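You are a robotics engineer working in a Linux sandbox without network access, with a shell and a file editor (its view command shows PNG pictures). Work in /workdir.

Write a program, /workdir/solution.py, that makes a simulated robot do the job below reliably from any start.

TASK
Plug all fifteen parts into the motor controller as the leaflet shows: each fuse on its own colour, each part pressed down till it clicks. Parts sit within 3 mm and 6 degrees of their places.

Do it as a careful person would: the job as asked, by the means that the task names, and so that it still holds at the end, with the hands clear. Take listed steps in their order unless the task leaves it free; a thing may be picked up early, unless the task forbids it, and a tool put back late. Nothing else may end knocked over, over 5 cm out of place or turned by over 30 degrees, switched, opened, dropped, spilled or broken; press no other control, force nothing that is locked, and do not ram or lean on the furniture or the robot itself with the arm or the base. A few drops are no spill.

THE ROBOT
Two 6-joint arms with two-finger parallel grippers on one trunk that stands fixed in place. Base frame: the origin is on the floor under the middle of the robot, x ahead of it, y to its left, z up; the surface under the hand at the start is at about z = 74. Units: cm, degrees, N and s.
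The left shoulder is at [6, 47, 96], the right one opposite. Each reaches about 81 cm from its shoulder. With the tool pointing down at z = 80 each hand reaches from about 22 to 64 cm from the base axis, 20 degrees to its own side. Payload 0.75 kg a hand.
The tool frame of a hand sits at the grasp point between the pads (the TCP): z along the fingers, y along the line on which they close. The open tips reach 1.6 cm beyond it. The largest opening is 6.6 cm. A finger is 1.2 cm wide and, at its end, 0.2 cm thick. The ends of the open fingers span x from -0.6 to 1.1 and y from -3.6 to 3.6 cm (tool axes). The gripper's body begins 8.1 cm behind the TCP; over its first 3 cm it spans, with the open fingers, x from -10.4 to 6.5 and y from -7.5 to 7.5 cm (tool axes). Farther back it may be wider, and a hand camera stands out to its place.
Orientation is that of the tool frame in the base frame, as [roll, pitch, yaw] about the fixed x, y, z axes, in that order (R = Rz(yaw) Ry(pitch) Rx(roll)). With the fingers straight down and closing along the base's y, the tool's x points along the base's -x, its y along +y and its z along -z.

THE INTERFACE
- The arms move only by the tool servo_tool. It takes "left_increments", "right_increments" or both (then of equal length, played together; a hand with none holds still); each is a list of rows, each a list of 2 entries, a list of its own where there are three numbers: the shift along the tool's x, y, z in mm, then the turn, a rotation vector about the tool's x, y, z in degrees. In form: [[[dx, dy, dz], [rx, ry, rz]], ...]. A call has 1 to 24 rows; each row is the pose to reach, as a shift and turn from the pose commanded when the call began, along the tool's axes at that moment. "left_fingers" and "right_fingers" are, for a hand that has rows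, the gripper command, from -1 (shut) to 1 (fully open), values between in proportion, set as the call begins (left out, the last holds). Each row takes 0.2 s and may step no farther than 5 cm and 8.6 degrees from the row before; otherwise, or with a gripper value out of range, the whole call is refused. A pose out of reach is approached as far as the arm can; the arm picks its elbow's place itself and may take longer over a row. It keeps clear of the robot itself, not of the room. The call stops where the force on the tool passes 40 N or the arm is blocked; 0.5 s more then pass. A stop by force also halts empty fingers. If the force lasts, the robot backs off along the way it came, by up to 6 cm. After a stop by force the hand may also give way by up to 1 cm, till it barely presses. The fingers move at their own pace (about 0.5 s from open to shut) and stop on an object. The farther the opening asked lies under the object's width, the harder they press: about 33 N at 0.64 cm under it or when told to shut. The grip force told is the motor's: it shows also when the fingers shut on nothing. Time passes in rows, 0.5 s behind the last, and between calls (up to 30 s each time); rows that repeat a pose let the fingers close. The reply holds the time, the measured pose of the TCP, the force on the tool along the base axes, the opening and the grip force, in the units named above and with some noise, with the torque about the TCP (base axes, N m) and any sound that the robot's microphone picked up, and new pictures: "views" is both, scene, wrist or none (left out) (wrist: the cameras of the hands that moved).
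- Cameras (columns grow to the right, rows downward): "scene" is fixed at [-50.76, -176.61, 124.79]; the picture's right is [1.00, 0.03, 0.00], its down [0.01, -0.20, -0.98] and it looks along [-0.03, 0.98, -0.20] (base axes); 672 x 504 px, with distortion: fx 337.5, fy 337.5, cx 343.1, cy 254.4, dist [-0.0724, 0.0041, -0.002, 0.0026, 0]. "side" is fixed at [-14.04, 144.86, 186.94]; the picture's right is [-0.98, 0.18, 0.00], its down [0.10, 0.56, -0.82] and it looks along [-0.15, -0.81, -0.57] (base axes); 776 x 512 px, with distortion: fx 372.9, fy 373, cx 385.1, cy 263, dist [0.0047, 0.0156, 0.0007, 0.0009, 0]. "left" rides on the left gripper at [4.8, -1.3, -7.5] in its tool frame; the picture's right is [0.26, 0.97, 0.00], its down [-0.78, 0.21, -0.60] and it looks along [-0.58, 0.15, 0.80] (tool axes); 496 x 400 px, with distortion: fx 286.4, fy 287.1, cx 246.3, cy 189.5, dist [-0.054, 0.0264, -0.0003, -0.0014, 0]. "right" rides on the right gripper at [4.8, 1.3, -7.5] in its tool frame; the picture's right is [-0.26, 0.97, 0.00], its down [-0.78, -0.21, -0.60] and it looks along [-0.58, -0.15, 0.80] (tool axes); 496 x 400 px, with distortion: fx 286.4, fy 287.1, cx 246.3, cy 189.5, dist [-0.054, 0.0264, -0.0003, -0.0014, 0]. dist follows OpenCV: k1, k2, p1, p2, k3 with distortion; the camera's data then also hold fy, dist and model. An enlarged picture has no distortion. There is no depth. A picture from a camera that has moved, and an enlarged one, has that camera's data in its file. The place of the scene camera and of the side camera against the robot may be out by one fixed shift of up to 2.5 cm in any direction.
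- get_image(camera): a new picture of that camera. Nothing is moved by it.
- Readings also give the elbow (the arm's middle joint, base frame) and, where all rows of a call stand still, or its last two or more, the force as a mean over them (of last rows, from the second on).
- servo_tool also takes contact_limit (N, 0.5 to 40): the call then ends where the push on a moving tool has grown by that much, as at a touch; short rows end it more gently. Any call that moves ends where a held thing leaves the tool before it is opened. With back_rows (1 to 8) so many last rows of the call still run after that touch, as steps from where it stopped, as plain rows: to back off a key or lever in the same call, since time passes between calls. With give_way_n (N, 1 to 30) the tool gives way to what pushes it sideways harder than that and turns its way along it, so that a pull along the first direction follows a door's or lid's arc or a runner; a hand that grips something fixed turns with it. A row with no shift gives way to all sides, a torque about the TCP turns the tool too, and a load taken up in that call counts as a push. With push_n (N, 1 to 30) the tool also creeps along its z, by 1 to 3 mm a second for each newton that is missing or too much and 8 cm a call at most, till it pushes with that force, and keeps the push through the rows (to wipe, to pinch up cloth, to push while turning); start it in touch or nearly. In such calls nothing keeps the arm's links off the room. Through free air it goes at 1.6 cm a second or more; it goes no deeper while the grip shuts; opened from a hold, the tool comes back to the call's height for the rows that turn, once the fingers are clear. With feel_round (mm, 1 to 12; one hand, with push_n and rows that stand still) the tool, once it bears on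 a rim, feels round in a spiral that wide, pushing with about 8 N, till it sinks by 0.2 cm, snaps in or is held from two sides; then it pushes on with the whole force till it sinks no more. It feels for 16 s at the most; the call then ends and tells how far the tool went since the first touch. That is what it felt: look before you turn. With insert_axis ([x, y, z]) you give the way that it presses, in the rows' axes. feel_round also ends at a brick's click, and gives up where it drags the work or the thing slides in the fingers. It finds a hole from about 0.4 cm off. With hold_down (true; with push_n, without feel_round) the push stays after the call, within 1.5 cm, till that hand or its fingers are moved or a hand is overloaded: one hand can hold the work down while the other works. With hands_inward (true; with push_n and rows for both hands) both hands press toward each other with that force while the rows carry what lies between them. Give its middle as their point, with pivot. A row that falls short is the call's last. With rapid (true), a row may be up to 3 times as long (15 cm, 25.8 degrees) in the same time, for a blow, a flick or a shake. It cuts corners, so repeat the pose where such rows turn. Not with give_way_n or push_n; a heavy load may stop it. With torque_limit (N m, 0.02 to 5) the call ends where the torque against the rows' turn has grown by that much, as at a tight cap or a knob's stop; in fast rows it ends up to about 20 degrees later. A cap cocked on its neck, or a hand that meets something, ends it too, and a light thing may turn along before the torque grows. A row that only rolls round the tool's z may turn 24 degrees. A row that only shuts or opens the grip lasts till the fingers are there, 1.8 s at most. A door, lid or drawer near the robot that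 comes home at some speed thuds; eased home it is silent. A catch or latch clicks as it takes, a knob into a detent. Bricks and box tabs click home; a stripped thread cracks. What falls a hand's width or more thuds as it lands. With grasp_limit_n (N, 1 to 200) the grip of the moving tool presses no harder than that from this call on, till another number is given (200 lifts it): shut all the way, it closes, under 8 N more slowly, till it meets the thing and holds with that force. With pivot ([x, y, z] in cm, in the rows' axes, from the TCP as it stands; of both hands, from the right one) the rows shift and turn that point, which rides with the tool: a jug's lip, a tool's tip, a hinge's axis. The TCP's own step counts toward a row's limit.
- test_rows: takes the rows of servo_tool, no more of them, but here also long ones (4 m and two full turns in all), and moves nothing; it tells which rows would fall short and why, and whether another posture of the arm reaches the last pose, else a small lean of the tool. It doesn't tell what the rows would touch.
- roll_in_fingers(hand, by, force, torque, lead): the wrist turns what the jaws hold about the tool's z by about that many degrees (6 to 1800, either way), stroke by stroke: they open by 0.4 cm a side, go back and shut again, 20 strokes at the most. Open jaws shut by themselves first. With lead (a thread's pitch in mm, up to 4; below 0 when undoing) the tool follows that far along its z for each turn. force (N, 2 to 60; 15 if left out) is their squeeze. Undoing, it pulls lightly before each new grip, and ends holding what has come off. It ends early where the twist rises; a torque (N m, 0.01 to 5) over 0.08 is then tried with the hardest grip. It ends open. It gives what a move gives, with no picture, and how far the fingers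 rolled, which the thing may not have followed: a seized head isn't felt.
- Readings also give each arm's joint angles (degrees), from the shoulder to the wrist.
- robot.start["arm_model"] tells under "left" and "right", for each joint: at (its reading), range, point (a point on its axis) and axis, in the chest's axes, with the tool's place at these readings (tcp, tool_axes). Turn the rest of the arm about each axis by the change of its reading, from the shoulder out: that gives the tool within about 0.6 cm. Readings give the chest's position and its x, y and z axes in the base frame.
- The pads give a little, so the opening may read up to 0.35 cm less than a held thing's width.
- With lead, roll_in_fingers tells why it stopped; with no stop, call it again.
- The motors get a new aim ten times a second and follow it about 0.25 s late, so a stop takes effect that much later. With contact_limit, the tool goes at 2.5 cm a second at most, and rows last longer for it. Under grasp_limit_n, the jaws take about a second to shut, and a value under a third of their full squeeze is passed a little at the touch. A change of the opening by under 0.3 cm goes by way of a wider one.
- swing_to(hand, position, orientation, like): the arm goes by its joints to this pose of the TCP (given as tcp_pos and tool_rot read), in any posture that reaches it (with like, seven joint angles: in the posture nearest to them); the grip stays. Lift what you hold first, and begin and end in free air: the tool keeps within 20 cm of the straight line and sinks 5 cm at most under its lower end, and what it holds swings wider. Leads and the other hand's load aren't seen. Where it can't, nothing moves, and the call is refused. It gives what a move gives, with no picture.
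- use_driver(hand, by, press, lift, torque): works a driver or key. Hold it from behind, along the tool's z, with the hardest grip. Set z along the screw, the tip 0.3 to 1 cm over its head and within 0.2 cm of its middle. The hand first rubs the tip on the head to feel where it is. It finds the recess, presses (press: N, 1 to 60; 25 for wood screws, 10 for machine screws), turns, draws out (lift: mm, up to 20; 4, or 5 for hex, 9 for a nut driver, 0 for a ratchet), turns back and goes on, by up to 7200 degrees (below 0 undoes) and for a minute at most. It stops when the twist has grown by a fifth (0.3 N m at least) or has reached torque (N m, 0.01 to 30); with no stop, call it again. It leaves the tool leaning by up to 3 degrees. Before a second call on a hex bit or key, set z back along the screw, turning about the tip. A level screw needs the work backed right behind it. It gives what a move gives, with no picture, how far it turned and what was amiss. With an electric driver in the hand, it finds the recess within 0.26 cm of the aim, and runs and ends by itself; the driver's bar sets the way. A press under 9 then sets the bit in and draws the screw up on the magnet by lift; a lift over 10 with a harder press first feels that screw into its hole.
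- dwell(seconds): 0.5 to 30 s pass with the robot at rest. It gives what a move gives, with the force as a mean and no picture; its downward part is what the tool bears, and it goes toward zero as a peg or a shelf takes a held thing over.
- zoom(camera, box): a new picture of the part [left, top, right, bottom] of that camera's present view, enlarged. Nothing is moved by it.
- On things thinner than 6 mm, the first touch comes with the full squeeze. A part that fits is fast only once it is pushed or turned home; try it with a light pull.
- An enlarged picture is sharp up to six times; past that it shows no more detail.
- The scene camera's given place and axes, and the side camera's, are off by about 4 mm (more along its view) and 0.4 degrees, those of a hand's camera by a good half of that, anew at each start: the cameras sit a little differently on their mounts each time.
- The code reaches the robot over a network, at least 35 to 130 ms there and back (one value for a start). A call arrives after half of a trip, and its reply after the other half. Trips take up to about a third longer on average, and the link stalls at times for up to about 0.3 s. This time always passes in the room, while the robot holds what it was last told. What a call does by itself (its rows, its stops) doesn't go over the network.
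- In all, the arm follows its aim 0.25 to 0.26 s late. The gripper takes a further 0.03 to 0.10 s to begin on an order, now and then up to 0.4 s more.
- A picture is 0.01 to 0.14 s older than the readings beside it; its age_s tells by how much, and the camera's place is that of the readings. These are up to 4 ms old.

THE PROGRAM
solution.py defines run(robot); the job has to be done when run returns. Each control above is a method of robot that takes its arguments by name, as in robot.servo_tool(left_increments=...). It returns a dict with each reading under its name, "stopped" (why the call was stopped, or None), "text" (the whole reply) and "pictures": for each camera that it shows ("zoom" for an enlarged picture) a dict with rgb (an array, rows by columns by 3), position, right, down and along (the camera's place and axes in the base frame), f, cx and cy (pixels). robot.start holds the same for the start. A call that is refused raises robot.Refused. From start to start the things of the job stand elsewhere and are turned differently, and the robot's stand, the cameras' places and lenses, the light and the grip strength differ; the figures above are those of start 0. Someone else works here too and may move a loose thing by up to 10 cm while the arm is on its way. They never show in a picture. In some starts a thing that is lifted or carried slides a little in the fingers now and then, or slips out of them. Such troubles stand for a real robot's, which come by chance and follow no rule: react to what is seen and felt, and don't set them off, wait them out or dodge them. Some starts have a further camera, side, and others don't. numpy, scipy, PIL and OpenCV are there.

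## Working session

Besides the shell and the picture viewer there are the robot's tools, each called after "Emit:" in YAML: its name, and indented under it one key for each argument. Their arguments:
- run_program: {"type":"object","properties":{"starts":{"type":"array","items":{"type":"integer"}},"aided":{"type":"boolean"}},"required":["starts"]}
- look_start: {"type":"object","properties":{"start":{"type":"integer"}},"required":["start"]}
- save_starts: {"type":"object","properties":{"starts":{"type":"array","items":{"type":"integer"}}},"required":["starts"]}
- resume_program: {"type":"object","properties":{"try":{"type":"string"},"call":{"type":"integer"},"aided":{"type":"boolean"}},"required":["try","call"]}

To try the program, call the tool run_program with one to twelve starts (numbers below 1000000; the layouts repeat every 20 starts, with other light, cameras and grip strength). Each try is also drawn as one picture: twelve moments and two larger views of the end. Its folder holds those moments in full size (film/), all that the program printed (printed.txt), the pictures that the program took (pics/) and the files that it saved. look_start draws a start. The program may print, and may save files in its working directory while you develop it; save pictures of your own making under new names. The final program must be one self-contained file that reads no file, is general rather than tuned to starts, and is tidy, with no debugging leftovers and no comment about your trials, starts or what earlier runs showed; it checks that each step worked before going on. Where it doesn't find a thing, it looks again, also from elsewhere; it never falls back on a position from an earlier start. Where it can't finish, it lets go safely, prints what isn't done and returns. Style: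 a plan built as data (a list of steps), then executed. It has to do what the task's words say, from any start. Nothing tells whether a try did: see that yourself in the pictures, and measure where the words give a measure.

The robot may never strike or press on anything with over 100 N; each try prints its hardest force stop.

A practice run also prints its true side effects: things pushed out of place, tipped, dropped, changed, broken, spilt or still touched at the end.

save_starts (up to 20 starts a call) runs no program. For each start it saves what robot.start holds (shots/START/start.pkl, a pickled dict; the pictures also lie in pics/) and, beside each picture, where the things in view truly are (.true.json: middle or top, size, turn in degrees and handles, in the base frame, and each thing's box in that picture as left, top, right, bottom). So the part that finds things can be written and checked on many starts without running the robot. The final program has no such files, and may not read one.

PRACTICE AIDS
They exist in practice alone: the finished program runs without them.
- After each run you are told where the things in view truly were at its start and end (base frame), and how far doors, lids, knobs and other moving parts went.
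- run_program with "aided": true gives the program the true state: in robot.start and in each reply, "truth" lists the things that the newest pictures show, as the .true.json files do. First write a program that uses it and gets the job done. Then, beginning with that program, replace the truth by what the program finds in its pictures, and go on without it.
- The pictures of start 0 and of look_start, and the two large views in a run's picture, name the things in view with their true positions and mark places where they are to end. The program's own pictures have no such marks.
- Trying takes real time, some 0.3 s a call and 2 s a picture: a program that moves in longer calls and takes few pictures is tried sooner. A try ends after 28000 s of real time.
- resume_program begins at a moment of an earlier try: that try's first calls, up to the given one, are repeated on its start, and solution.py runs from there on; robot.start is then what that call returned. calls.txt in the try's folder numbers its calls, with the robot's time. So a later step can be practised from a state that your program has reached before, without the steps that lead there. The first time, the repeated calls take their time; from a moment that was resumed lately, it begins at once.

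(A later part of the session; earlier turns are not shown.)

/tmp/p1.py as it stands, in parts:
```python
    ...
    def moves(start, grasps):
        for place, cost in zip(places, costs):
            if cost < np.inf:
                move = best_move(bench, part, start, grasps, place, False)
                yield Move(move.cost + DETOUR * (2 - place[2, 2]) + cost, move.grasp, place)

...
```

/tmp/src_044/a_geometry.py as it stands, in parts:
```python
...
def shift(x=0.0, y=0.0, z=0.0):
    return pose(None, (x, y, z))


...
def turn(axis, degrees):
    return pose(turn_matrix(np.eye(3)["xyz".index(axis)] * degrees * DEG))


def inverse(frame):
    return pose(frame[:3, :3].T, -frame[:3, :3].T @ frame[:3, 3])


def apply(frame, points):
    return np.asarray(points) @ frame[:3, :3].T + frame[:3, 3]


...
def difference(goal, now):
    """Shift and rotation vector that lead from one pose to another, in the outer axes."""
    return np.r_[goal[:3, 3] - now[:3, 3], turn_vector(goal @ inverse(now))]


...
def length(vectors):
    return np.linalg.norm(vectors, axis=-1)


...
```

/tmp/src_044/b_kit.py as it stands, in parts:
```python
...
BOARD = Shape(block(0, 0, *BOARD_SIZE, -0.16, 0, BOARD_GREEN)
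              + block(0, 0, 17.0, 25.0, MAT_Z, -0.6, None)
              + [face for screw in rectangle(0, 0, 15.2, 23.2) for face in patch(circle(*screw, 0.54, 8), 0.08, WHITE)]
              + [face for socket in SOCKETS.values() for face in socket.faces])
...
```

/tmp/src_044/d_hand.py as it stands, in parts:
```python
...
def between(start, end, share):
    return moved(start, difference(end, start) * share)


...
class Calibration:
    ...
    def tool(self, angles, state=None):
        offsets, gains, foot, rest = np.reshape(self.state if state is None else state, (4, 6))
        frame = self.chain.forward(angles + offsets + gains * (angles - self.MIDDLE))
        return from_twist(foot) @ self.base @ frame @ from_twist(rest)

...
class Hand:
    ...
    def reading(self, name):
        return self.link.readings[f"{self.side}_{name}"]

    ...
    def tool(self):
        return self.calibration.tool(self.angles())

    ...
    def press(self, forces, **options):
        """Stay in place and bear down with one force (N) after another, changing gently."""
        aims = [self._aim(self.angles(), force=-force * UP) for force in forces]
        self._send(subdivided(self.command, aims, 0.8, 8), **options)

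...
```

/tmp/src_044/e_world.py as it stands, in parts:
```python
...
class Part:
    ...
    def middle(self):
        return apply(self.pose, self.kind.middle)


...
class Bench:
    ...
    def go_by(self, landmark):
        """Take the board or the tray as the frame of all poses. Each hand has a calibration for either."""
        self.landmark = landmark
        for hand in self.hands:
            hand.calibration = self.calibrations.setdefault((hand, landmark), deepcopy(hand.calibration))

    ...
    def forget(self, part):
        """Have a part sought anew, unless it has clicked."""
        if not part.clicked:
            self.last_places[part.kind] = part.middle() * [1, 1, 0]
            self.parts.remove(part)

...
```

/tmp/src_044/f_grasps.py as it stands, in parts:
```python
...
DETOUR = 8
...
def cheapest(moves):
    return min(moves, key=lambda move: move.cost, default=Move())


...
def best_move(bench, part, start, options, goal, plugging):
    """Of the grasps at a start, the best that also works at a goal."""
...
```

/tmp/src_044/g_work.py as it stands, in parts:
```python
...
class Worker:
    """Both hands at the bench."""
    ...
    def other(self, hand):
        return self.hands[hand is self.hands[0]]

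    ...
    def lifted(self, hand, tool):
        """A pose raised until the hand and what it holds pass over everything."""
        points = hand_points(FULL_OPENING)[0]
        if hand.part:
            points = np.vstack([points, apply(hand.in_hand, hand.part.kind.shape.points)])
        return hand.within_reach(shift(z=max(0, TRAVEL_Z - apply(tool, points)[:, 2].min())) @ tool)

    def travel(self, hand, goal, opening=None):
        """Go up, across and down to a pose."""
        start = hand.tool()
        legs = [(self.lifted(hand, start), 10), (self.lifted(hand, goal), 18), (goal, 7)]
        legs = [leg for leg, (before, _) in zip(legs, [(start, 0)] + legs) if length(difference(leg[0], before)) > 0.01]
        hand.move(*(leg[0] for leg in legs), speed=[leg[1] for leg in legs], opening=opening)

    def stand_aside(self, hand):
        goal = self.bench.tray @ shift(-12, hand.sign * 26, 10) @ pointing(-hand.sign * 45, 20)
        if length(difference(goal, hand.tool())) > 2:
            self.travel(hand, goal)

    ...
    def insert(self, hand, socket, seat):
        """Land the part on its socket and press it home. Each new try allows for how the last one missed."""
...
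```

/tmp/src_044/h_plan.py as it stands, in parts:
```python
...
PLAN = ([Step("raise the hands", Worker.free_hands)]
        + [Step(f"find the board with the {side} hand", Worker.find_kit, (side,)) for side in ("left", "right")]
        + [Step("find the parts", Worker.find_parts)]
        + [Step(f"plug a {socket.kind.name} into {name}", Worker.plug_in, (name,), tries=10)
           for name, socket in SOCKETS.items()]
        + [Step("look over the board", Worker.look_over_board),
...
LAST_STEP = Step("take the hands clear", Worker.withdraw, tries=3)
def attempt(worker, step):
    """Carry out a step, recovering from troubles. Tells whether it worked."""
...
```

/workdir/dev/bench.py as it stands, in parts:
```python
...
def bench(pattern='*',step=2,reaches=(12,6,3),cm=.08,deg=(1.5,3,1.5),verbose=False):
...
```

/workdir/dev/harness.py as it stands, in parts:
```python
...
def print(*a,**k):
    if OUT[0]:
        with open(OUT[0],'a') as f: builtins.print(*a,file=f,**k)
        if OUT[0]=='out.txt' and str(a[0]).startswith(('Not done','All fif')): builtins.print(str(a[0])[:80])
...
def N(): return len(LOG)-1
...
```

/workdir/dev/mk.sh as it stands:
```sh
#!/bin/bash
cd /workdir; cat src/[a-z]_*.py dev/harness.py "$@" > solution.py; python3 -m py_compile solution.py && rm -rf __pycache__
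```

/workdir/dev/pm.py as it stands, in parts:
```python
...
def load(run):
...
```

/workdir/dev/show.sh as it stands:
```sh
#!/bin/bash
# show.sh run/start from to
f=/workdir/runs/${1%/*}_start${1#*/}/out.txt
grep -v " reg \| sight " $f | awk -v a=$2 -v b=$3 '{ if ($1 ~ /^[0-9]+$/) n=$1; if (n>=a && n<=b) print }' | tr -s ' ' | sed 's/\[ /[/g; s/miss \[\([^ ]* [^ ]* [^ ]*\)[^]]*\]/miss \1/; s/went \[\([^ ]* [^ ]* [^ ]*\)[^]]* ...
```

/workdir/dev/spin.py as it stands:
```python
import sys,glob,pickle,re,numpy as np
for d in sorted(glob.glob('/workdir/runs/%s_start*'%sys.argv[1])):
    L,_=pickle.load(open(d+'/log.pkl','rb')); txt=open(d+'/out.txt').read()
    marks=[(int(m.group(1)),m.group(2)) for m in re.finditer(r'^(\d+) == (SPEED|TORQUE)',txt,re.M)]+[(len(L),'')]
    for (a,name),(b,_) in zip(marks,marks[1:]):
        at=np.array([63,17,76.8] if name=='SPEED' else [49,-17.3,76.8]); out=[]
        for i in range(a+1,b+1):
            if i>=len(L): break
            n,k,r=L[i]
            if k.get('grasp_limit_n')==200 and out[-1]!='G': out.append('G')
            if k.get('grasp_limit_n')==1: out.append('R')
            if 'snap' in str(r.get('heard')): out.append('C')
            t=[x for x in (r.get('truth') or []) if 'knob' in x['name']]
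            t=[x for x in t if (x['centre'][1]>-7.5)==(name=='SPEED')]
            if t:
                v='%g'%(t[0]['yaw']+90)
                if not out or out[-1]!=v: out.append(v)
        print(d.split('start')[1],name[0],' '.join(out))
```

Emit:
run_program:
  starts: [80,77,75,55,57,73,60,40]
  aided: true

```text
start 80: the program ran to its end; ended at 128 s after 110 calls; force stops 0; side effects: none; picture: runs/046_start80/film.png
truly, at the start (base frame, cm): processor module middle [49.0, -24.3, 76.1], turned -90.0 degrees; display module middle [63.0, 24.5, 76.2], turned -90.0 degrees; driver module middle [56.0, 26.9, 76.4], turned -90.0 degrees; driver module middle [56.0, 21.6, 76.4], turned -90.0 degrees; driver module middle [56.0, 16.3, 76.4], turned -90.0 degrees; terminal plug middle [63.0, -17.3, 76.5], turned -90.0 degrees; terminal plug middle [63.0, -22.6, 76.5], turned -90.0 degrees; terminal plug middle [63.0, -27.9, 76.5], turned -90.0 degrees; plug-in relay middle [49.0, 25.0, 77.3], turned -90.0 degrees; plug-in relay middle [49.0, 17.5, 77.3], turned -90.0 degrees; red fuse middle [56.0, -22.6, 76.2], turned -90.0 degrees; blue fuse middle [56.0, -27.9, 76.2], turned -90.0 degrees; yellow fuse middle [56.0, -17.3, 76.2], turned -90.0 degrees; encoder knob middle [63.0, 17.0, 76.8], turned -90.0 degrees; encoder knob middle [49.0, -17.3, 76.8], turned -90.0 degrees; black patch lead middle [44.8, -44.3, 74.3]
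truly, at the end (base frame, cm): processor module middle [49.0, -24.3, 76.1], turned -90.0 degrees; display module middle [63.0, 24.5, 76.2], turned -90.0 degrees; driver module middle [56.0, 26.9, 76.4], turned -90.0 degrees; driver module middle [56.0, 21.6, 76.4], turned -90.0 degrees; driver module middle [56.0, 16.3, 76.4], turned -90.0 degrees; terminal plug middle [63.0, -17.3, 76.5], turned -90.0 degrees; terminal plug middle [63.0, -22.6, 76.5], turned -90.0 degrees; terminal plug middle [63.0, -27.9, 76.5], turned -90.0 degrees; plug-in relay middle [49.0, 25.0, 77.3], turned -90.0 degrees; plug-in relay middle [49.0, 17.5, 77.3], turned -90.0 degrees; red fuse middle [56.0, -22.6, 76.2], turned -90.0 degrees; blue fuse middle [56.0, -27.9, 76.2], turned -90.0 degrees; yellow fuse middle [56.0, -17.3, 76.2], turned -90.0 degrees; encoder knob middle [49.7, -5.4, 78.1], turned -89.0 degrees; encoder knob middle [49.7, -10.2, 78.1], turned -90.0 degrees; controller main board middle [54.8, -0.5, 76.7], turned -91.0 degrees
calls 111 real 244 cpu 21 clicks 2

start 77: the program ran to its end; ended at 133 s after 106 calls; force stops 0; side effects: none; picture: runs/046_start77/film.png
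truly, at the start (base frame, cm): processor module middle [49.0, -24.3, 76.1], turned -90.0 degrees; display module middle [63.0, 24.5, 76.2], turned -90.0 degrees; terminal plug middle [63.0, -17.3, 76.5], turned -90.0 degrees; terminal plug middle [63.0, -22.6, 76.5], turned -90.0 degrees; terminal plug middle [63.0, -27.9, 76.5], turned -90.0 degrees; plug-in relay middle [49.0, 25.0, 77.3], turned -90.0 degrees; plug-in relay middle [49.0, 17.5, 77.3], turned -90.0 degrees; red fuse middle [56.0, -22.6, 76.2], turned -90.0 degrees; blue fuse middle [56.0, -27.9, 76.2], turned -90.0 degrees; yellow fuse middle [56.0, -17.3, 76.2], turned -90.0 degrees; encoder knob middle [49.0, -17.3, 76.8], turned -90.0 degrees; cup carrier middle [52.5, 59.5, 76.9], turned -90.0 degrees; cup practice board middle [56.0, 61.0, 75.5], turned -90.0 degrees; black patch lead middle [44.8, -44.3, 74.3]; small black lid middle [47.5, 44.7, 75.8], turned -90.0 degrees; carrier handle middle [66.5, 59.5, 81.1], turned -90.0 degrees
truly, at the end (base frame, cm): processor module middle [49.0, -24.3, 76.1], turned -90.0 degrees; display module middle [63.0, 24.5, 76.2], turned -90.0 degrees; terminal plug middle [63.0, -17.3, 76.5], turned -90.0 degrees; terminal plug middle [63.0, -22.6, 76.5], turned -90.0 degrees; plug-in relay middle [49.0, 25.0, 77.3], turned -90.0 degrees; plug-in relay middle [49.0, 17.5, 77.3], turned -90.0 degrees; red fuse middle [56.0, -22.6, 76.2], turned -90.0 degrees; blue fuse middle [56.0, -27.9, 76.2], turned -90.0 degrees; encoder knob middle [49.7, -5.4, 78.1], turned -90.0 degrees; encoder knob middle [49.6, -10.2, 78.1], turned -91.0 degrees; controller main board middle [54.8, -0.5, 76.7], turned -91.0 degrees; controller kit board middle [56.0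, -0.5, 75.0], turned -90.0 degrees; black patch plug middle [54.9, -39.8, 74.6], turned -90.0 degrees; small black lid middle [46.8, 35.4, 75.8], turned -90.0 degrees; controller leaflet middle [83.2, -0.5, 87.3], turned -90.0 degrees; black patch lead middle [44.8, -44.3, 74.3]
calls 107 real 257 cpu 16 clicks 2

start 75: the program ran to its end; ended at 126 s after 106 calls; force stops 0; side effects: none; picture: runs/046_start75/film.png
truly, at the start (base frame, cm): processor module middle [49.0, -24.3, 76.1], turned -90.0 degrees; display module middle [63.0, 24.5, 76.2], turned -90.0 degrees; driver module middle [56.0, 26.9, 76.4], turned -90.0 degrees; driver module middle [56.0, 21.6, 76.4], turned -90.0 degrees; driver module middle [56.0, 16.3, 76.4], turned -90.0 degrees; terminal plug middle [63.0, -17.3, 76.5], turned -90.0 degrees; terminal plug middle [63.0, -22.6, 76.5], turned -90.0 degrees; terminal plug middle [63.0, -27.9, 76.5], turned -90.0 degrees; plug-in relay middle [49.0, 25.0, 77.3], turned -90.0 degrees; plug-in relay middle [49.0, 17.5, 77.3], turned -90.0 degrees; red fuse middle [56.0, -22.6, 76.2], turned -90.0 degrees; blue fuse middle [56.0, -27.9, 76.2], turned -90.0 degrees; yellow fuse middle [56.0, -17.3, 76.2], turned -90.0 degrees; encoder knob middle [63.0, 17.0, 76.8], turned -90.0 degrees; encoder knob middle [49.0, -17.3, 76.8], turned -90.0 degrees; controller main board middle [55.0, -0.5, 76.7], turned -90.0 degrees
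truly, at the end (base frame, cm): processor module middle [49.0, -24.3, 76.1], turned -90.0 degrees; display module middle [63.0, 24.5, 76.2], turned -90.0 degrees; driver module middle [56.0, 26.9, 76.4], turned -90.0 degrees; driver module middle [56.0, 21.6, 76.4], turned -90.0 degrees; driver module middle [56.0, 16.3, 76.4], turned -90.0 degrees; terminal plug middle [63.0, -17.3, 76.5], turned -90.0 degrees; terminal plug middle [63.0, -22.6, 76.5], turned -90.0 degrees; terminal plug middle [63.0, -27.9, 76.5], turned -90.0 degrees; plug-in relay middle [49.0, 25.0, 77.3], turned -90.0 degrees; plug-in relay middle [49.0, 17.5, 77.3], turned -90.0 degrees; red fuse middle [56.0, -22.6, 76.2], turned -90.0 degrees; blue fuse middle [56.0, -27.9, 76.2], turned -90.0 degrees; encoder knob middle [49.5, -5.3, 78.1], turned -90.0 degrees; encoder knob middle [49.4, -10.1, 78.1], turned -91.0 degrees; controller main board middle [54.7, -0.4, 76.7], turned -91.0 degrees; controller kit board middle [56.0, -0.5, 75.0], turned -90.0 degrees
calls 107 real 223 cpu 16 clicks 2

start 55: the program ran to its end; ended at 139 s after 107 calls; force stops 0; side effects: none; picture: runs/046_start55/film.png
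truly, at the start (base frame, cm): processor module middle [49.0, -24.3, 76.1], turned -90.0 degrees; display module middle [63.0, 24.5, 76.2], turned -90.0 degrees; driver module middle [56.0, 26.9, 76.4], turned -90.0 degrees; driver module middle [56.0, 21.6, 76.4], turned -90.0 degrees; driver module middle [56.0, 16.3, 76.4], turned -90.0 degrees; terminal plug middle [63.0, -17.3, 76.5], turned -90.0 degrees; terminal plug middle [63.0, -22.6, 76.5], turned -90.0 degrees; terminal plug middle [63.0, -27.9, 76.5], turned -90.0 degrees; plug-in relay middle [49.0, 25.0, 77.3], turned -90.0 degrees; plug-in relay middle [49.0, 17.5, 77.3], turned -90.0 degrees; red fuse middle [56.0, -22.6, 76.2], turned -90.0 degrees; blue fuse middle [56.0, -27.9, 76.2], turned -90.0 degrees; yellow fuse middle [56.0, -17.3, 76.2], turned -90.0 degrees; encoder knob middle [63.0, 17.0, 76.8], turned -90.0 degrees; encoder knob middle [49.0, -17.3, 76.8], turned -90.0 degrees; controller main board middle [55.0, -0.5, 76.7], turned -90.0 degrees
truly, at the end (base frame, cm): processor module middle [49.0, -24.3, 76.1], turned -90.0 degrees; display module middle [63.0, 24.5, 76.2], turned -90.0 degrees; driver module middle [56.0, 26.9, 76.4], turned -90.0 degrees; driver module middle [56.0, 21.6, 76.4], turned -90.0 degrees; driver module middle [56.0, 16.3, 76.4], turned -90.0 degrees; terminal plug middle [63.0, -17.3, 76.5], turned -90.0 degrees; plug-in relay middle [49.0, 25.0, 77.3], turned -90.0 degrees; plug-in relay middle [49.0, 17.5, 77.3], turned -90.0 degrees; red fuse middle [56.0, -22.6, 76.2], turned -90.0 degrees; blue fuse middle [56.0, -27.9, 76.2], turned -90.0 degrees; yellow fuse middle [56.0, -17.3, 76.2], turned -90.0 degrees; encoder knob middle [49.5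, -5.5, 78.1], turned -90.0 degrees; encoder knob middle [49.4, -10.3, 78.1], turned -91.0 degrees; controller main board middle [54.7, -0.6, 76.7], turned -91.0 degrees; controller kit board middle [56.0, -0.5, 75.0], turned -90.0 degrees; small black lid middle [46.8, 35.4, 75.8], turned -90.0 degrees
calls 108 real 254 cpu 20 clicks 2

start 57: the program ran to its end; ended at 138 s after 105 calls; force stops 0; side effects: none; picture: runs/046_start57/film.png
truly, at the start (base frame, cm): processor module middle [49.0, -24.3, 76.1], turned -90.0 degrees; display module middle [63.0, 24.5, 76.2], turned -90.0 degrees; terminal plug middle [63.0, -17.3, 76.5], turned -90.0 degrees; terminal plug middle [63.0, -22.6, 76.5], turned -90.0 degrees; terminal plug middle [63.0, -27.9, 76.5], turned -90.0 degrees; plug-in relay middle [49.0, 25.0, 77.3], turned -90.0 degrees; plug-in relay middle [49.0, 17.5, 77.3], turned -90.0 degrees; red fuse middle [56.0, -22.6, 76.2], turned -90.0 degrees; blue fuse middle [56.0, -27.9, 76.2], turned -90.0 degrees; yellow fuse middle [56.0, -17.3, 76.2], turned -90.0 degrees; encoder knob middle [49.0, -17.3, 76.8], turned -90.0 degrees; cup carrier middle [52.5, 59.5, 76.9], turned -90.0 degrees; cup practice board middle [56.0, 61.0, 75.5], turned -90.0 degrees; carrier handle middle [66.5, 59.5, 81.1], turned -90.0 degrees; controller main board middle [55.0, -0.5, 76.7], turned -90.0 degrees; controller kit board middle [56.0, -0.5, 75.0], turned -90.0 degrees
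truly, at the end (base frame, cm): processor module middle [49.0, -24.3, 76.1], turned -90.0 degrees; display module middle [63.0, 24.5, 76.2], turned -90.0 degrees; terminal plug middle [63.0, -17.3, 76.5], turned -90.0 degrees; terminal plug middle [63.0, -22.6, 76.5], turned -90.0 degrees; terminal plug middle [63.0, -27.9, 76.5], turned -90.0 degrees; plug-in relay middle [49.0, 25.0, 77.3], turned -90.0 degrees; plug-in relay middle [49.0, 17.5, 77.3], turned -90.0 degrees; red fuse middle [56.0, -22.6, 76.2], turned -90.0 degrees; blue fuse middle [56.0, -27.9, 76.2], turned -90.0 degrees; yellow fuse middle [56.0, -17.3, 76.2], turned -90.0 degrees; encoder knob middle [49.7, -5.4, 78.1], turned -91.0 degrees; encoder knob middle [49.6, -10.2, 78.1], turned -90.0 degrees; controller main board middle [54.8, -0.5, 76.7], turned -91.0 degrees; controller kit board middle [56.0, -0.5, 75.0], turned -90.0 degrees; black patch plug middle [54.9, -39.8, 74.6], turned -90.0 degrees; small black lid middle [46.8, 35.4, 75.8], turned -90.0 degrees
calls 106 real 241 cpu 19 clicks 2

start 73: the program ran to its end; ended at 128 s after 108 calls; force stops 0; side effects: none; picture: runs/046_start73/film.png
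truly, at the start (base frame, cm): processor module middle [49.0, -24.3, 76.1], turned -90.0 degrees; display module middle [63.0, 24.5, 76.2], turned -90.0 degrees; terminal plug middle [63.0, -17.3, 76.5], turned -90.0 degrees; terminal plug middle [63.0, -22.6, 76.5], turned -90.0 degrees; terminal plug middle [63.0, -27.9, 76.5], turned -90.0 degrees; plug-in relay middle [49.0, 25.0, 77.3], turned -90.0 degrees; plug-in relay middle [49.0, 17.5, 77.3], turned -90.0 degrees; red fuse middle [56.0, -22.6, 76.2], turned -90.0 degrees; blue fuse middle [56.0, -27.9, 76.2], turned -90.0 degrees; yellow fuse middle [56.0, -17.3, 76.2], turned -90.0 degrees; encoder knob middle [49.0, -17.3, 76.8], turned -90.0 degrees; cup carrier middle [52.5, 59.5, 76.9], turned -90.0 degrees; cup practice board middle [56.0, 61.0, 75.5], turned -90.0 degrees; small black lid middle [47.5, 44.7, 75.8], turned -90.0 degrees; carrier handle middle [66.5, 59.5, 81.1], turned -90.0 degrees; small black lid middle [59.0, 45.0, 75.8], turned -90.0 degrees
truly, at the end (base frame, cm): processor module middle [49.0, -24.3, 76.1], turned -90.0 degrees; display module middle [63.0, 24.5, 76.2], turned -90.0 degrees; terminal plug middle [63.0, -17.3, 76.5], turned -90.0 degrees; plug-in relay middle [49.0, 25.0, 77.3], turned -90.0 degrees; plug-in relay middle [49.0, 17.5, 77.3], turned -90.0 degrees; red fuse middle [56.0, -22.6, 76.2], turned -90.0 degrees; blue fuse middle [56.0, -27.9, 76.2], turned -90.0 degrees; yellow fuse middle [56.0, -17.3, 76.2], turned -90.0 degrees; encoder knob middle [49.7, -5.3, 78.1], turned -90.0 degrees; encoder knob middle [49.7, -10.1, 78.1], turned -91.0 degrees; controller main board middle [54.8, -0.4, 76.7], turned -91.0 degrees; controller kit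 board middle [56.0, -0.5, 75.0], turned -90.0 degrees; black patch plug middle [54.9, -39.8, 74.6], turned -90.0 degrees; small black lid middle [46.8, 35.4, 75.8], turned -90.0 degrees; controller leaflet middle [82.7, 0.1, 87.3], turned -89.0 degrees; black patch lead middle [44.8, -44.3, 74.3]
calls 109 real 254 cpu 18 clicks 2

start 60: the program ran to its end; ended at 127 s after 104 calls; force stops 0; side effects: none; picture: runs/046_start60/film.png
truly, at the start (base frame, cm): processor module middle [49.0, -24.3, 76.1], turned -90.0 degrees; display module middle [63.0, 24.5, 76.2], turned -90.0 degrees; terminal plug middle [63.0, -17.3, 76.5], turned -90.0 degrees; terminal plug middle [63.0, -22.6, 76.5], turned -90.0 degrees; terminal plug middle [63.0, -27.9, 76.5], turned -90.0 degrees; plug-in relay middle [49.0, 25.0, 77.3], turned -90.0 degrees; plug-in relay middle [49.0, 17.5, 77.3], turned -90.0 degrees; red fuse middle [56.0, -22.6, 76.2], turned -90.0 degrees; blue fuse middle [56.0, -27.9, 76.2], turned -90.0 degrees; yellow fuse middle [56.0, -17.3, 76.2], turned -90.0 degrees; encoder knob middle [63.0, 17.0, 76.8], turned -90.0 degrees; encoder knob middle [49.0, -17.3, 76.8], turned -90.0 degrees; cup carrier middle [52.5, 59.5, 76.9], turned -90.0 degrees; controller main board middle [55.0, -0.5, 76.7], turned -90.0 degrees; controller kit board middle [56.0, -0.5, 75.0], turned -90.0 degrees; black patch lead middle [44.8, -44.3, 74.3]
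truly, at the end (base frame, cm): processor module middle [49.0, -24.3, 76.1], turned -90.0 degrees; display module middle [63.0, 24.5, 76.2], turned -90.0 degrees; terminal plug middle [63.0, -17.3, 76.5], turned -90.0 degrees; terminal plug middle [63.0, -22.6, 76.5], turned -90.0 degrees; terminal plug middle [63.0, -27.9, 76.5], turned -90.0 degrees; plug-in relay middle [49.0, 25.0, 77.3], turned -90.0 degrees; plug-in relay middle [49.0, 17.5, 77.3], turned -90.0 degrees; red fuse middle [56.0, -22.6, 76.2], turned -90.0 degrees; blue fuse middle [56.0, -27.9, 76.2], turned -90.0 degrees; yellow fuse middle [56.0, -17.3, 76.2], turned -90.0 degrees; encoder knob middle [49.8, -5.4, 78.1], turned -90.0 degrees; encoder knob middle [49.8, -10.2, 78.1], turned -91.0 degrees; controller main board middle [54.9, -0.5, 76.7], turned -91.0 degrees; controller kit board middle [56.0, -0.5, 75.0], turned -90.0 degrees; black patch plug middle [54.9, -39.8, 74.6], turned -90.0 degrees; controller leaflet middle [82.9, -2.3, 87.3], turned -89.0 degrees
calls 105 real 212 cpu 15 clicks 2

start 40: the program ran to its end; ended at 140 s after 106 calls; force stops 0; side effects: none; picture: runs/046_start40/film.png
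truly, at the start (base frame, cm): processor module middle [49.0, -24.3, 76.1], turned -90.0 degrees; display module middle [63.0, 24.5, 76.2], turned -90.0 degrees; driver module middle [56.0, 26.9, 76.4], turned -90.0 degrees; driver module middle [56.0, 21.6, 76.4], turned -90.0 degrees; driver module middle [56.0, 16.3, 76.4], turned -90.0 degrees; terminal plug middle [63.0, -17.3, 76.5], turned -90.0 degrees; terminal plug middle [63.0, -22.6, 76.5], turned -90.0 degrees; terminal plug middle [63.0, -27.9, 76.5], turned -90.0 degrees; plug-in relay middle [49.0, 25.0, 77.3], turned -90.0 degrees; plug-in relay middle [49.0, 17.5, 77.3], turned -90.0 degrees; red fuse middle [56.0, -22.6, 76.2], turned -90.0 degrees; blue fuse middle [56.0, -27.9, 76.2], turned -90.0 degrees; yellow fuse middle [56.0, -17.3, 76.2], turned -90.0 degrees; encoder knob middle [63.0, 17.0, 76.8], turned -90.0 degrees; encoder knob middle [49.0, -17.3, 76.8], turned -90.0 degrees; controller main board middle [55.0, -0.5, 76.7], turned -90.0 degrees
truly, at the end (base frame, cm): processor module middle [49.0, -24.3, 76.1], turned -90.0 degrees; display module middle [63.0, 24.5, 76.2], turned -90.0 degrees; driver module middle [56.0, 26.9, 76.4], turned -90.0 degrees; driver module middle [56.0, 21.6, 76.4], turned -90.0 degrees; driver module middle [56.0, 16.3, 76.4], turned -90.0 degrees; terminal plug middle [63.0, -17.3, 76.5], turned -90.0 degrees; terminal plug middle [63.0, -22.6, 76.5], turned -90.0 degrees; terminal plug middle [63.0, -27.9, 76.5], turned -90.0 degrees; plug-in relay middle [49.0, 25.0, 77.3], turned -90.0 degrees; plug-in relay middle [49.0, 17.5, 77.3], turned -90.0 degrees; red fuse middle [56.0, -22.6, 76.2], turned -90.0 degrees; blue fuse middle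 [56.0, -27.9, 76.2], turned -90.0 degrees; encoder knob middle [49.7, -5.4, 78.1], turned -91.0 degrees; encoder knob middle [49.6, -10.2, 78.1], turned -91.0 degrees; controller main board middle [54.8, -0.4, 76.7], turned -91.0 degrees; controller kit board middle [56.0, -0.5, 75.0], turned -90.0 degrees
calls 107 real 263 cpu 23 clicks 2
```

```bash
cd /workdir && python3 dev/spin.py 046; python3 - <<'E'
import pickle
for s in (73,60,77):
    L,_=pickle.load(open(f'/workdir/runs/046_start{s}/log.pkl','rb')); last=None
    for i,(n,k,r) in enumerate(L):
        for x in r.get('truth') or []:
            if x['name']=='controller leaflet' and x['centre']!=last: last=x['centre']; print(s,i,last)
E
for r in 041/57 043/55; do f=runs/${r%/*}_start${r#*/}/out.txt; n=$(grep -E "== $( [ $r = 041/57 ] && echo SPEED || echo TORQUE)" $f | head -1 | cut -d' ' -f1); dev/show.sh $r $n $((n+38)) 150 | grep -v "move [lr].*op 6"; done
```

```text
40 S 0 G 0 -1 C -1 R -1
40 T 0 -1 G -1 0 -1 C -2 -1 R -1
55 S 0 G 0 C 0 1 R 1
55 T 0 G 0 -1 C -1 R -1
57 S 0 G 0 -1 0 -1 0 C -1 R -1
57 T 0 G 0 C 0 R 0
60 S 0 G 0 C 0 R 0
60 T 0 G 0 -1 0 -1 C -1 R -1
73 S 0 G 0 C 0 R 0
73 T 0 G 0 -1 C -1 R -1
75 S 0 G 0 C 0 R 0
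75 T 0 G 0 -1 C -1 R -1
77 S 0 G 0 -1 C -1 0 1 R 1
77 T 0 G 0 -1 C -1 R -1
80 S 0 1 G 1 0 1 0 1 C 1 R 1
80 T 0 G 0 -1 0 C 0 -1 R 0
73 85 [82.7, 0.1, 87.3]
60 85 [82.9, -2.3, 87.3]
77 83 [83.2, -0.5, 87.3]
757 released [-0.6 0.2 0.5 0.3 0.4 0.4]
757 == SPEED t 940 l 315 40 [8. 18.] -> seat [0. 0. 0.] c2
759 move l [7.64 17.86 3.91] miss -0.14 0.11 -0.28 F [-5.6, 2.9, 5.4] op 3.57 0.1
761 move l [7.74 17.57 2.65] miss -0.01 -0.21 0.17 F [-14.3, 5.1, 5.1] op 3.57 0.0
763 move l [7.85 17.62 1.83] miss 0.08 -0.13 0.15 F [-13.7, 5.8, 5.6] op 3.57 0.1
764 press l 1.5 {'opening': 0, 'grasp_limit_n': 4} went 0.13 -0.07 0.11 F [10.5, -4.3, 0.3] op 1.98 0.2
765 press l 1.5 {'opening': 0, 'grasp_limit_n': 4} went -0.05 -0.06 -0. F [-4.5, 1.3, 0.6] op 1.98 5.2
766 press l 1.5 {'opening': 0, 'grasp_limit_n': 200} went 0. -0.02 0.02 F [5.0, -1.8, 0.8] op 1.92 23.8
767 move l [8.25 17.35 3.27] miss 0.31 -0.12 0.8 F [5.5, -2.3, -8.1] op 1.92 24.2 held [8.28 17.35 0.9 -0.16 -0.37 0.15]
768 move l [-5.37 -4.99 5.28] miss -0.35 0.01 -0.41 F [-6.9, 9.9, 4.1] op 1.89 23.6 held [-5.38 -4.96 2.91 0.67 0.64 -0.18]
772 > seen mm [-2.4 -2.1 9.6] rot [0.8 0.3 -0.2] slip [-0.5 0.2 0.2 -0.2 -0.4 0.1]
773 move l [-5.31 -4.94 4.87] miss -0.16 -0.08 0.04 F [1.7, -2.8, 4.3] op 1.89 23.9 held [-5.26 -4.95 2.51 0.24 0.09 0.01]
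775 > seen mm [-1.8 -1.6 5.7] rot [0.4 0.1 0. ] slip [0. 0. -0.1 -0. -0. 0. ]
776 move l [-5.08 -5.2 4.32] miss 0. -0.26 0.14 F [-12.1, 15.6, 4.2] op 1.89 24.0 held [-5.03 -5.21 1.96 0.14 -0.16 -0.1 ]
777 slide l [0. 0. 0.] went 0.06 -0.06 0.01 F [-6.9, 9.4, 6.8] op 1.89 23.3
779 > seen mm [1.8 -1.4 0.7] rot [0.2 -0.3 -0.1] slip [-0.1 0. 0.1 -0. -0. -0. ]
780 slide l [-0.01 0.29 -0. ] went 0.03 -0.02 -0.03 F [4.4, -6.5, 4.9] op 1.89 24.0
782 > seen mm [2. -1.4 0.6] rot [0.6 -0.2 -0.4] slip [0.1 -0. -0.3 -0.1 0.9 0. ]
783 slide l [-0.02 0.3 -0. ] went 0.01 0.01 -0.03 F [10.5, -12.9, 5.9] op 1.89 23.7
785 > seen mm [2.3 -1.2 0.5] rot [1.1 0.3 -0.7] slip [0.1 0. -0.1 0. 1. 0. ]
786 slide l [-0.06 0.31 -0. ] went -0. 0.01 0. F [11.3, -14.5, 7.3] op 1.89 23.9
788 > seen mm [2.3 -1.1 0.5] rot [1.2 0.1 -1. ] slip [0.1 -0. -0.1 -0. 0.2 0.1]
789 slide l [-0.07 0.3 -0. ] went 0.01 0. -0.01 F [9.9, -13.5, 7.1] op 1.89 24.3
791 > seen mm [2.3 -0.9 0.5] rot [1.2 -0.1 -1.2] slip [0. -0. -0. 0. 0.1 0. ]
791 entered False mm [2.3 -0.9 0.5] rot [1.2 -0.1 -1.2]
792 press l 0 went 0.04 -0.03 0.14 F [-8.7, 12.0, 0.4] op 1.89 23.5 held [-4.89 -5.27 2.11 1.28 -0.05 -1.19]
793 move l [-4.61 -5.57 6.12] miss 0.37 -0.3 1.16 F [5.5, -5.9, -8.3] op 1.89 23.5 held [-4.49 -5.6 3.78 0.5 -0.82 -0.98]
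794 move l [-5.21 -4.87 4.84] miss -0.04 -0.04 0.03 F [16.3, -20.0, -7.4] op 1.89 23.9 held [-5.13 -4.91 2.5 0.18 0.11 -0.08]
243 released [0.1 0.2 -0. 0.9 -0.6 0.5]
243 == TORQUE t 318 r 0 25 [-6. -17.] -> seat [0. 0. 0.] c0
244 move l [-12.01 25.93 9.79] miss -0.01 -0.07 -0.21 F [6.1, -3.4, -4.0] op 2.88 0.1
245 move r [-5.84 -16.73 4.39] miss -0.02 0.08 -0.01 F [2.3, 1.0, 4.0] op 3.57 0.0
247 move r [-5.77 -16.9 2.62] miss 0.02 -0.09 -0.1 F [-0.3, -0.7, 3.7] op 3.57 0.1
249 move r [-5.85 -16.85 1.78] miss -0.05 -0.04 -0.18 F [-1.0, -0.1, 4.7] op 3.57 0.1
250 press r 1.5 {'opening': 0, 'grasp_limit_n': 4} went 0.03 -0.03 -0. F [1.4, 0.7, -0.3] op 2.0 0.6
251 press r 1.5 {'opening': 0, 'grasp_limit_n': 4} went 0.02 0. 0.01 F [2.1, 1.4, 0.9] op 1.97 3.7
252 press r 1.5 {'opening': 0, 'grasp_limit_n': 200} went 0.05 -0.01 0.01 F [1.6, 0.7, 0.8] op 1.89 31.3
253 move r [-5.53 -16.72 2.72] miss 0.21 0.16 0.41 F [2.3, 2.2, -8.6] op 1.9 31.4 held [-5.71 -16.72 0.56 0.08 -0.78 -0.02]
254 move r [-4.95 -9.91 5.21] miss -0.16 -0.11 -0.26 F [-3.7, -3.1, 3.5] op 1.88 31.2 held [-5.18 -9.93 3.06 -0.48 0.44 0.16]
258 > seen mm [-2.5 2. 11.7] rot [1.1 2. 0. ] slip [1.9 0.2 -1.6 -1.5 1.6 0.8]
259 move r [-4.71 -9.83 4.55] miss 0. 0.02 -0.01 F [2.1, 2.5, 5.1] op 1.88 31.8 held [-5.11 -9.87 2.46 0.18 0.08 0.04]
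261 > seen mm [-1.5 0.4 5.1] rot [0.5 0.3 0. ] slip [0.1 0.1 -0.1 -0.2 0.1 0.1]
262 move r [-4.63 -9.78 3.86] miss 0.01 0.02 -0.05 F [-8.5, -8.7, 3.9] op 1.88 30.9 held [-5.04 -9.82 1.77 0.25 0.22 0.03]
263 slide r [0. 0. 0.] went -0. -0.03 -0.27 F [-7.3, -7.9, 3.6] op 1.88 30.9
265 > seen mm [-0.6 0.1 -3.9] rot [0.8 0.5 -0.1] slip [-0. 0. 0.2 -0.2 0.2 -0. ]
265 entered True mm [-0.6 0.1 -3.9] rot [0.8 0.5 -0.1]
266 press r 10 went -0.07 -0.03 -0.19 F [-3.2, -4.0, 1.4] op 1.88 31.2 held [-5.13 -9.86 1.33 0.83 0.77 -0.2 ]
268 > seen mm [-0.7 0.1 -6.2] rot [1.2 2. -0.2] slip [0.2 -0. 0.3 -0.2 1.2 0.2]
 # 269 servo_tool t 353.1 | heard: snap
269 press r 17 went -0.03 0.04 -0.39 F [2.2, 2.1, 6.5] op 1.88 31.2 held [-5.1 -9.81 0.91 1.13 2.3 -0.08]
270 press r 17 went 0.02 0.01 -0.01 F [3.7, 4.5, 10.0] op 1.88 31.6 held [-5.08 -9.79 0.9 1.15 2.28 -0.07]
272 > seen mm [-0.1 0.1 -10.1] rot [0.4 0.2 -0.1] slip [-0.3 -0.1 -0.2 0.7 -1.9 -0. ]
272 home True 17
273 press r 1 went -0.01 0. -0. F [-1.6, -2.4, 1.6] op 1.88 31.1 held [-5.03 -9.8 0.91 0.41 0.22 -0.06]
274 press r 1 {'grasp_limit_n': 1} went 0. -0. 0.01 F [-6.0, -6.8, 0.7] op 1.96 3.5 held [-5.02 -9.81 0.92 0.38 0.23 -0.07]
275 press r 1 {'opening': 2.86} went 0. -0.01 0. F [-6.0, -5.3, 0.5] op 2.86 0.0
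276 move r [-4.6 -9.76 5.4 ] miss 0.02 0.02 -0.13 F [0.3, -0.7, -7.6] op 2.86 0.1
278 released [0.1 0.1 -0.3 0.1 -1.7 -0.1]
280 move r [-11.84 -25.98 10.04] miss 0.15 0.01 0.04 F [10.5, 4.0, -3.4] op 2.86 0.1
```

```bash
cd /workdir && python3 - <<'E'
import pickle,glob,json,collections
D=collections.defaultdict(set)
for f in glob.glob('/workdir/shots/*/**/*.true.json',recursive=True):
    j=json.load(open(f)); T=j if isinstance(j,list) else j.get('things',j)
    for x in T:
        if isinstance(x,dict) and x.get('name')=='controller leaflet': D[f.split('/')[3]].add(str(x.get('centre') or x.get('middle')))
print(dict(D))
for d in sorted(glob.glob('/workdir/runs/046_start*')+glob.glob('/workdir/runs/042_start*')):
    L,_=pickle.load(open(d+'/log.pkl','rb')); last=None; o=[]; n_=0
    for i,(n,k,r) in enumerate(L):
        for x in r.get('truth') or []:
            if x['name']=='controller leaflet':
                n_+=1
                if x['centre']!=last: last=x['centre']; o.append((i,last,x['yaw']))
    print(d[-11:],n_,o)
E
```

```text
{}
042_start41 30 [(67, [82.8, 4.9, 87.3], -90.0)]
042_start49 0 []
042_start55 0 []
042_start57 31 [(156, [83.2, -0.5, 87.3], -90.0)]
042_start61 0 []
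046_start40 0 []
046_start55 0 []
046_start57 1 [(82, [83.2, -0.5, 87.3], -90.0)]
046_start60 20 [(85, [82.9, -2.3, 87.3], -89.0)]
046_start73 2 [(85, [82.7, 0.1, 87.3], -89.0)]
046_start75 0 []
046_start77 1 [(83, [83.2, -0.5, 87.3], -90.0)]
046_start80 0 []
```

```bash
cd /workdir && python3 - <<'E'
import sys; sys.path.insert(0,'/workdir/dev'); from ed import Ed
with Ed('e') as e:
    e.rep("self.hands, self.parts, self.last_places = hands, [], {}","self.hands, self.parts, self.last_poses = hands, [], {}")
    e.rep("self.last_places[part.kind] = part.middle() * [1, 1, 0]","self.last_poses[part.kind] = part.pose")
    e.rep('''def unspun(kind, found, before):''','''def nearest_twin(kind, place, other):
    """Of the poses in which a part looks as it does at a place, the one that is least turned from another."""
    return min((place @ turn("z", twin) for twin in kind.twins), key=lambda each: length(difference(each, other)))


def unspun(kind, found, before):''')
    e.rep("""        found = unspun(kind, found, np.eye(4))
""","""        before = self.last_poses.get(kind, np.eye(4))
        found = unspun(kind, nearest_twin(kind, found, before), before)
""")
    e.rep("""                seats = [socket.seat @ turn("z", twin) for twin in kind.twins]
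                seat = min(seats, key=lambda each: length(difference(found, each)))
""","""                seat = nearest_twin(kind, socket.seat, found)
""")
with Ed('g') as e:
    e.rep("""        last = self.bench.last_places.get(kind)
        if last is not None:
""","""        if kind in self.bench.last_poses:
            last = apply(self.bench.last_poses[kind], kind.middle) * [1, 1, 0]
""")
with Ed('f') as e:
    e.cut('''    """A part goes in the way round''','''

def parking_move''','''    """A part goes in the way round that it was packed. A stray that fits both ways may be reversed at need."""
    move = best_move(bench, part, start, options, socket.seat, True)
    if part.strayed and 180 in part.kind.twins and not move.grasp:
        move = best_move(bench, part, start, options, socket.seat @ turn("z", 180), True)
        move.cost += 3 * DETOUR
    return move
''')
E
grep -n "last_places" -r src dev/*.py | cut -c1-120; sed -n '/^def plugging_move/,/^def parking_move/p' src/f_grasps.py; cat dev/e12.py; ls dev
```

```text
def plugging_move(bench, part, start, options, socket):
    """A part goes in the way round that it was packed. A stray that fits both ways may be reversed at need."""
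    move = best_move(bench, part, start, options, socket.seat, True)
    if part.strayed and 180 in part.kind.twins and not move.grasp:
        move = best_move(bench, part, start, options, socket.seat @ turn("z", 180), True)
        move.cost += 3 * DETOUR
    return move


def parking_move(bench, part, options, socket):
# recovery after deliberate drops
def experiment(robot):
    rng=np.random.default_rng(int(abs(robot.start['left_wrist_force'][0])*100+robot.start['left_tcp_pos'][2]*100))
    w=Worker(robot); b=w.bench; arm=[False]; inner=Worker.bring
    def bring(w,h,place):
        if arm[0]:
            arm[0]=False; b.go_by(BOARD); w.stand_aside(w.other(h)); goal=shift(z=1.4)@place@inverse(h.in_hand); share=rng.uniform(0,1.3)
            if share<1: goal=between(w.lifted(h,h.tool()),w.lifted(h,goal),share)
            w.travel(h,goal); h.press([0]*3,opening=h.reading('opening')+1.0); h.move(shift(z=1.5)@h.tool()); h.press([0]*3,opening=0); print('While testing: DROP %.1f #%d'%(share,N()))
        inner(w,h,place)
    Worker.bring=bring
    for s in PLAN[:4]: attempt(w,s)
    steps=PLAN[4:19]; groups=[steps[0:3],steps[3:5],steps[5:8],steps[8:11],steps[11:13],steps[13:15]]
    for g in groups:
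        s=g[rng.integers(len(g))]; arm[0]=True; ok=attempt(w,s); builtins.print(s.what,ok)
        if not ok:
            lost=SOCKETS.pop(s.arguments[0])
            try:
                w.recover(); w.troubled=False; w.holder() and w.lay_down(w.holder())
            except Trouble: pass
            c=[p for p in b.parts if p.kind is lost.kind]
            if len(c)>sum(k.kind is lost.kind for k in SOCKETS.values()): b.parts.remove(max(c,key=lambda p:p.strayed))
    attempt(w,LAST_STEP)
armk.py
ba.py
ba1.pkl
ba_board.py
base0.py
bench.py
cache.py
cached.py
cams.pkl
collect.py
colours.py
drops.py
e0.py
e1.py
e10.py
e11.py
e12.py
e13.py
e14.py
e15.py
e2.py
e3.py
e4.py
e5.py
e6.py
e7.py
e8.py
e9.py
ed.py
fake.py
fing.py
fits
geo.py
harness.py
ik.py
insp.py
kin.py
lag.py
lag2.py
land.py
last.py
lastpics.py
lib.py
log.sh
margins.py
margins2.py
mk.sh
mkreplay.py
mkresume.py
mont.py
pics.py
plot.py
pm.py
pulls.py
r1.py
reg.py
routes.py
show.sh
showdrops.py
spin.py
state.py
stats.py
sum.py
sum.sh
t_blade.py
t_blade2.py
t_drops.py
t_find.py
t_grasp.py
t_plan.py
t_sights.py
t_start.py
truetilt.py
views.pkl
x1.py
```

```bash
cd /workdir && python3 - <<'E'
import sys; sys.path.insert(0,'/workdir/dev'); from ed import Ed
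with Ed('f') as e:
    e.cut('''    move = best_move(bench, part, start, options, socket.seat, True)''','''

def parking_move''','''    moves = [best_move(bench, part, start, options, socket.seat, True)]
    if part.strayed and 180 in part.kind.twins:
        dearer = [(cost + 3 * DETOUR, grasp) for cost, grasp in options]
        moves.append(best_move(bench, part, start, dearer, socket.seat @ turn("z", 180), True))
    return cheapest(moves)
''')
E
cat > dev/e16.py <<'E'
# parts that have to be sought anew after being parked; then drops of parts that fit both ways
def experiment(robot):
    rng=np.random.default_rng(int(abs(robot.start['left_wrist_force'][0])*100+robot.start['left_tcp_pos'][2]*100))
    w=Worker(robot); b=w.bench; arm=[False]; lose=[False]; inner=Worker.bring; inner2=Worker.set_down
    def bring(w,h,place):
        if arm[0]:
            arm[0]=False; b.go_by(BOARD); w.stand_aside(w.other(h)); goal=shift(z=1.4)@place@inverse(h.in_hand); share=rng.uniform(0,1.3)
            if share<1: goal=between(w.lifted(h,h.tool()),w.lifted(h,goal),share)
            w.travel(h,goal); h.press([0]*3,opening=h.reading('opening')+1.0); h.move(shift(z=1.5)@h.tool()); h.press([0]*3,opening=0); print('While testing: DROP %.1f #%d'%(share,N()))
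        inner(w,h,place)
    def set_down(w,h,place):
        p=h.part; inner2(w,h,place)
        if lose[0]: lose[0]=False; b.forget(p); print('While testing: FORGET')
    Worker.bring=bring; Worker.set_down=set_down
    for s in PLAN[:4]: attempt(w,s)
    S={s.arguments[0]:s for s in PLAN[4:19]}
    for name,flag in (('MOTOR 2',arm),('RELAY 1',lose),('RELAY 2',arm),('15 A',arm),('SPEED',arm)):
        flag[0]=True; ok=attempt(w,S[name])
        if not ok: builtins.print('FAILED',name); break
    attempt(w,LAST_STEP)
E
dev/mk.sh dev/e16.py
```

```text
(no output)
```

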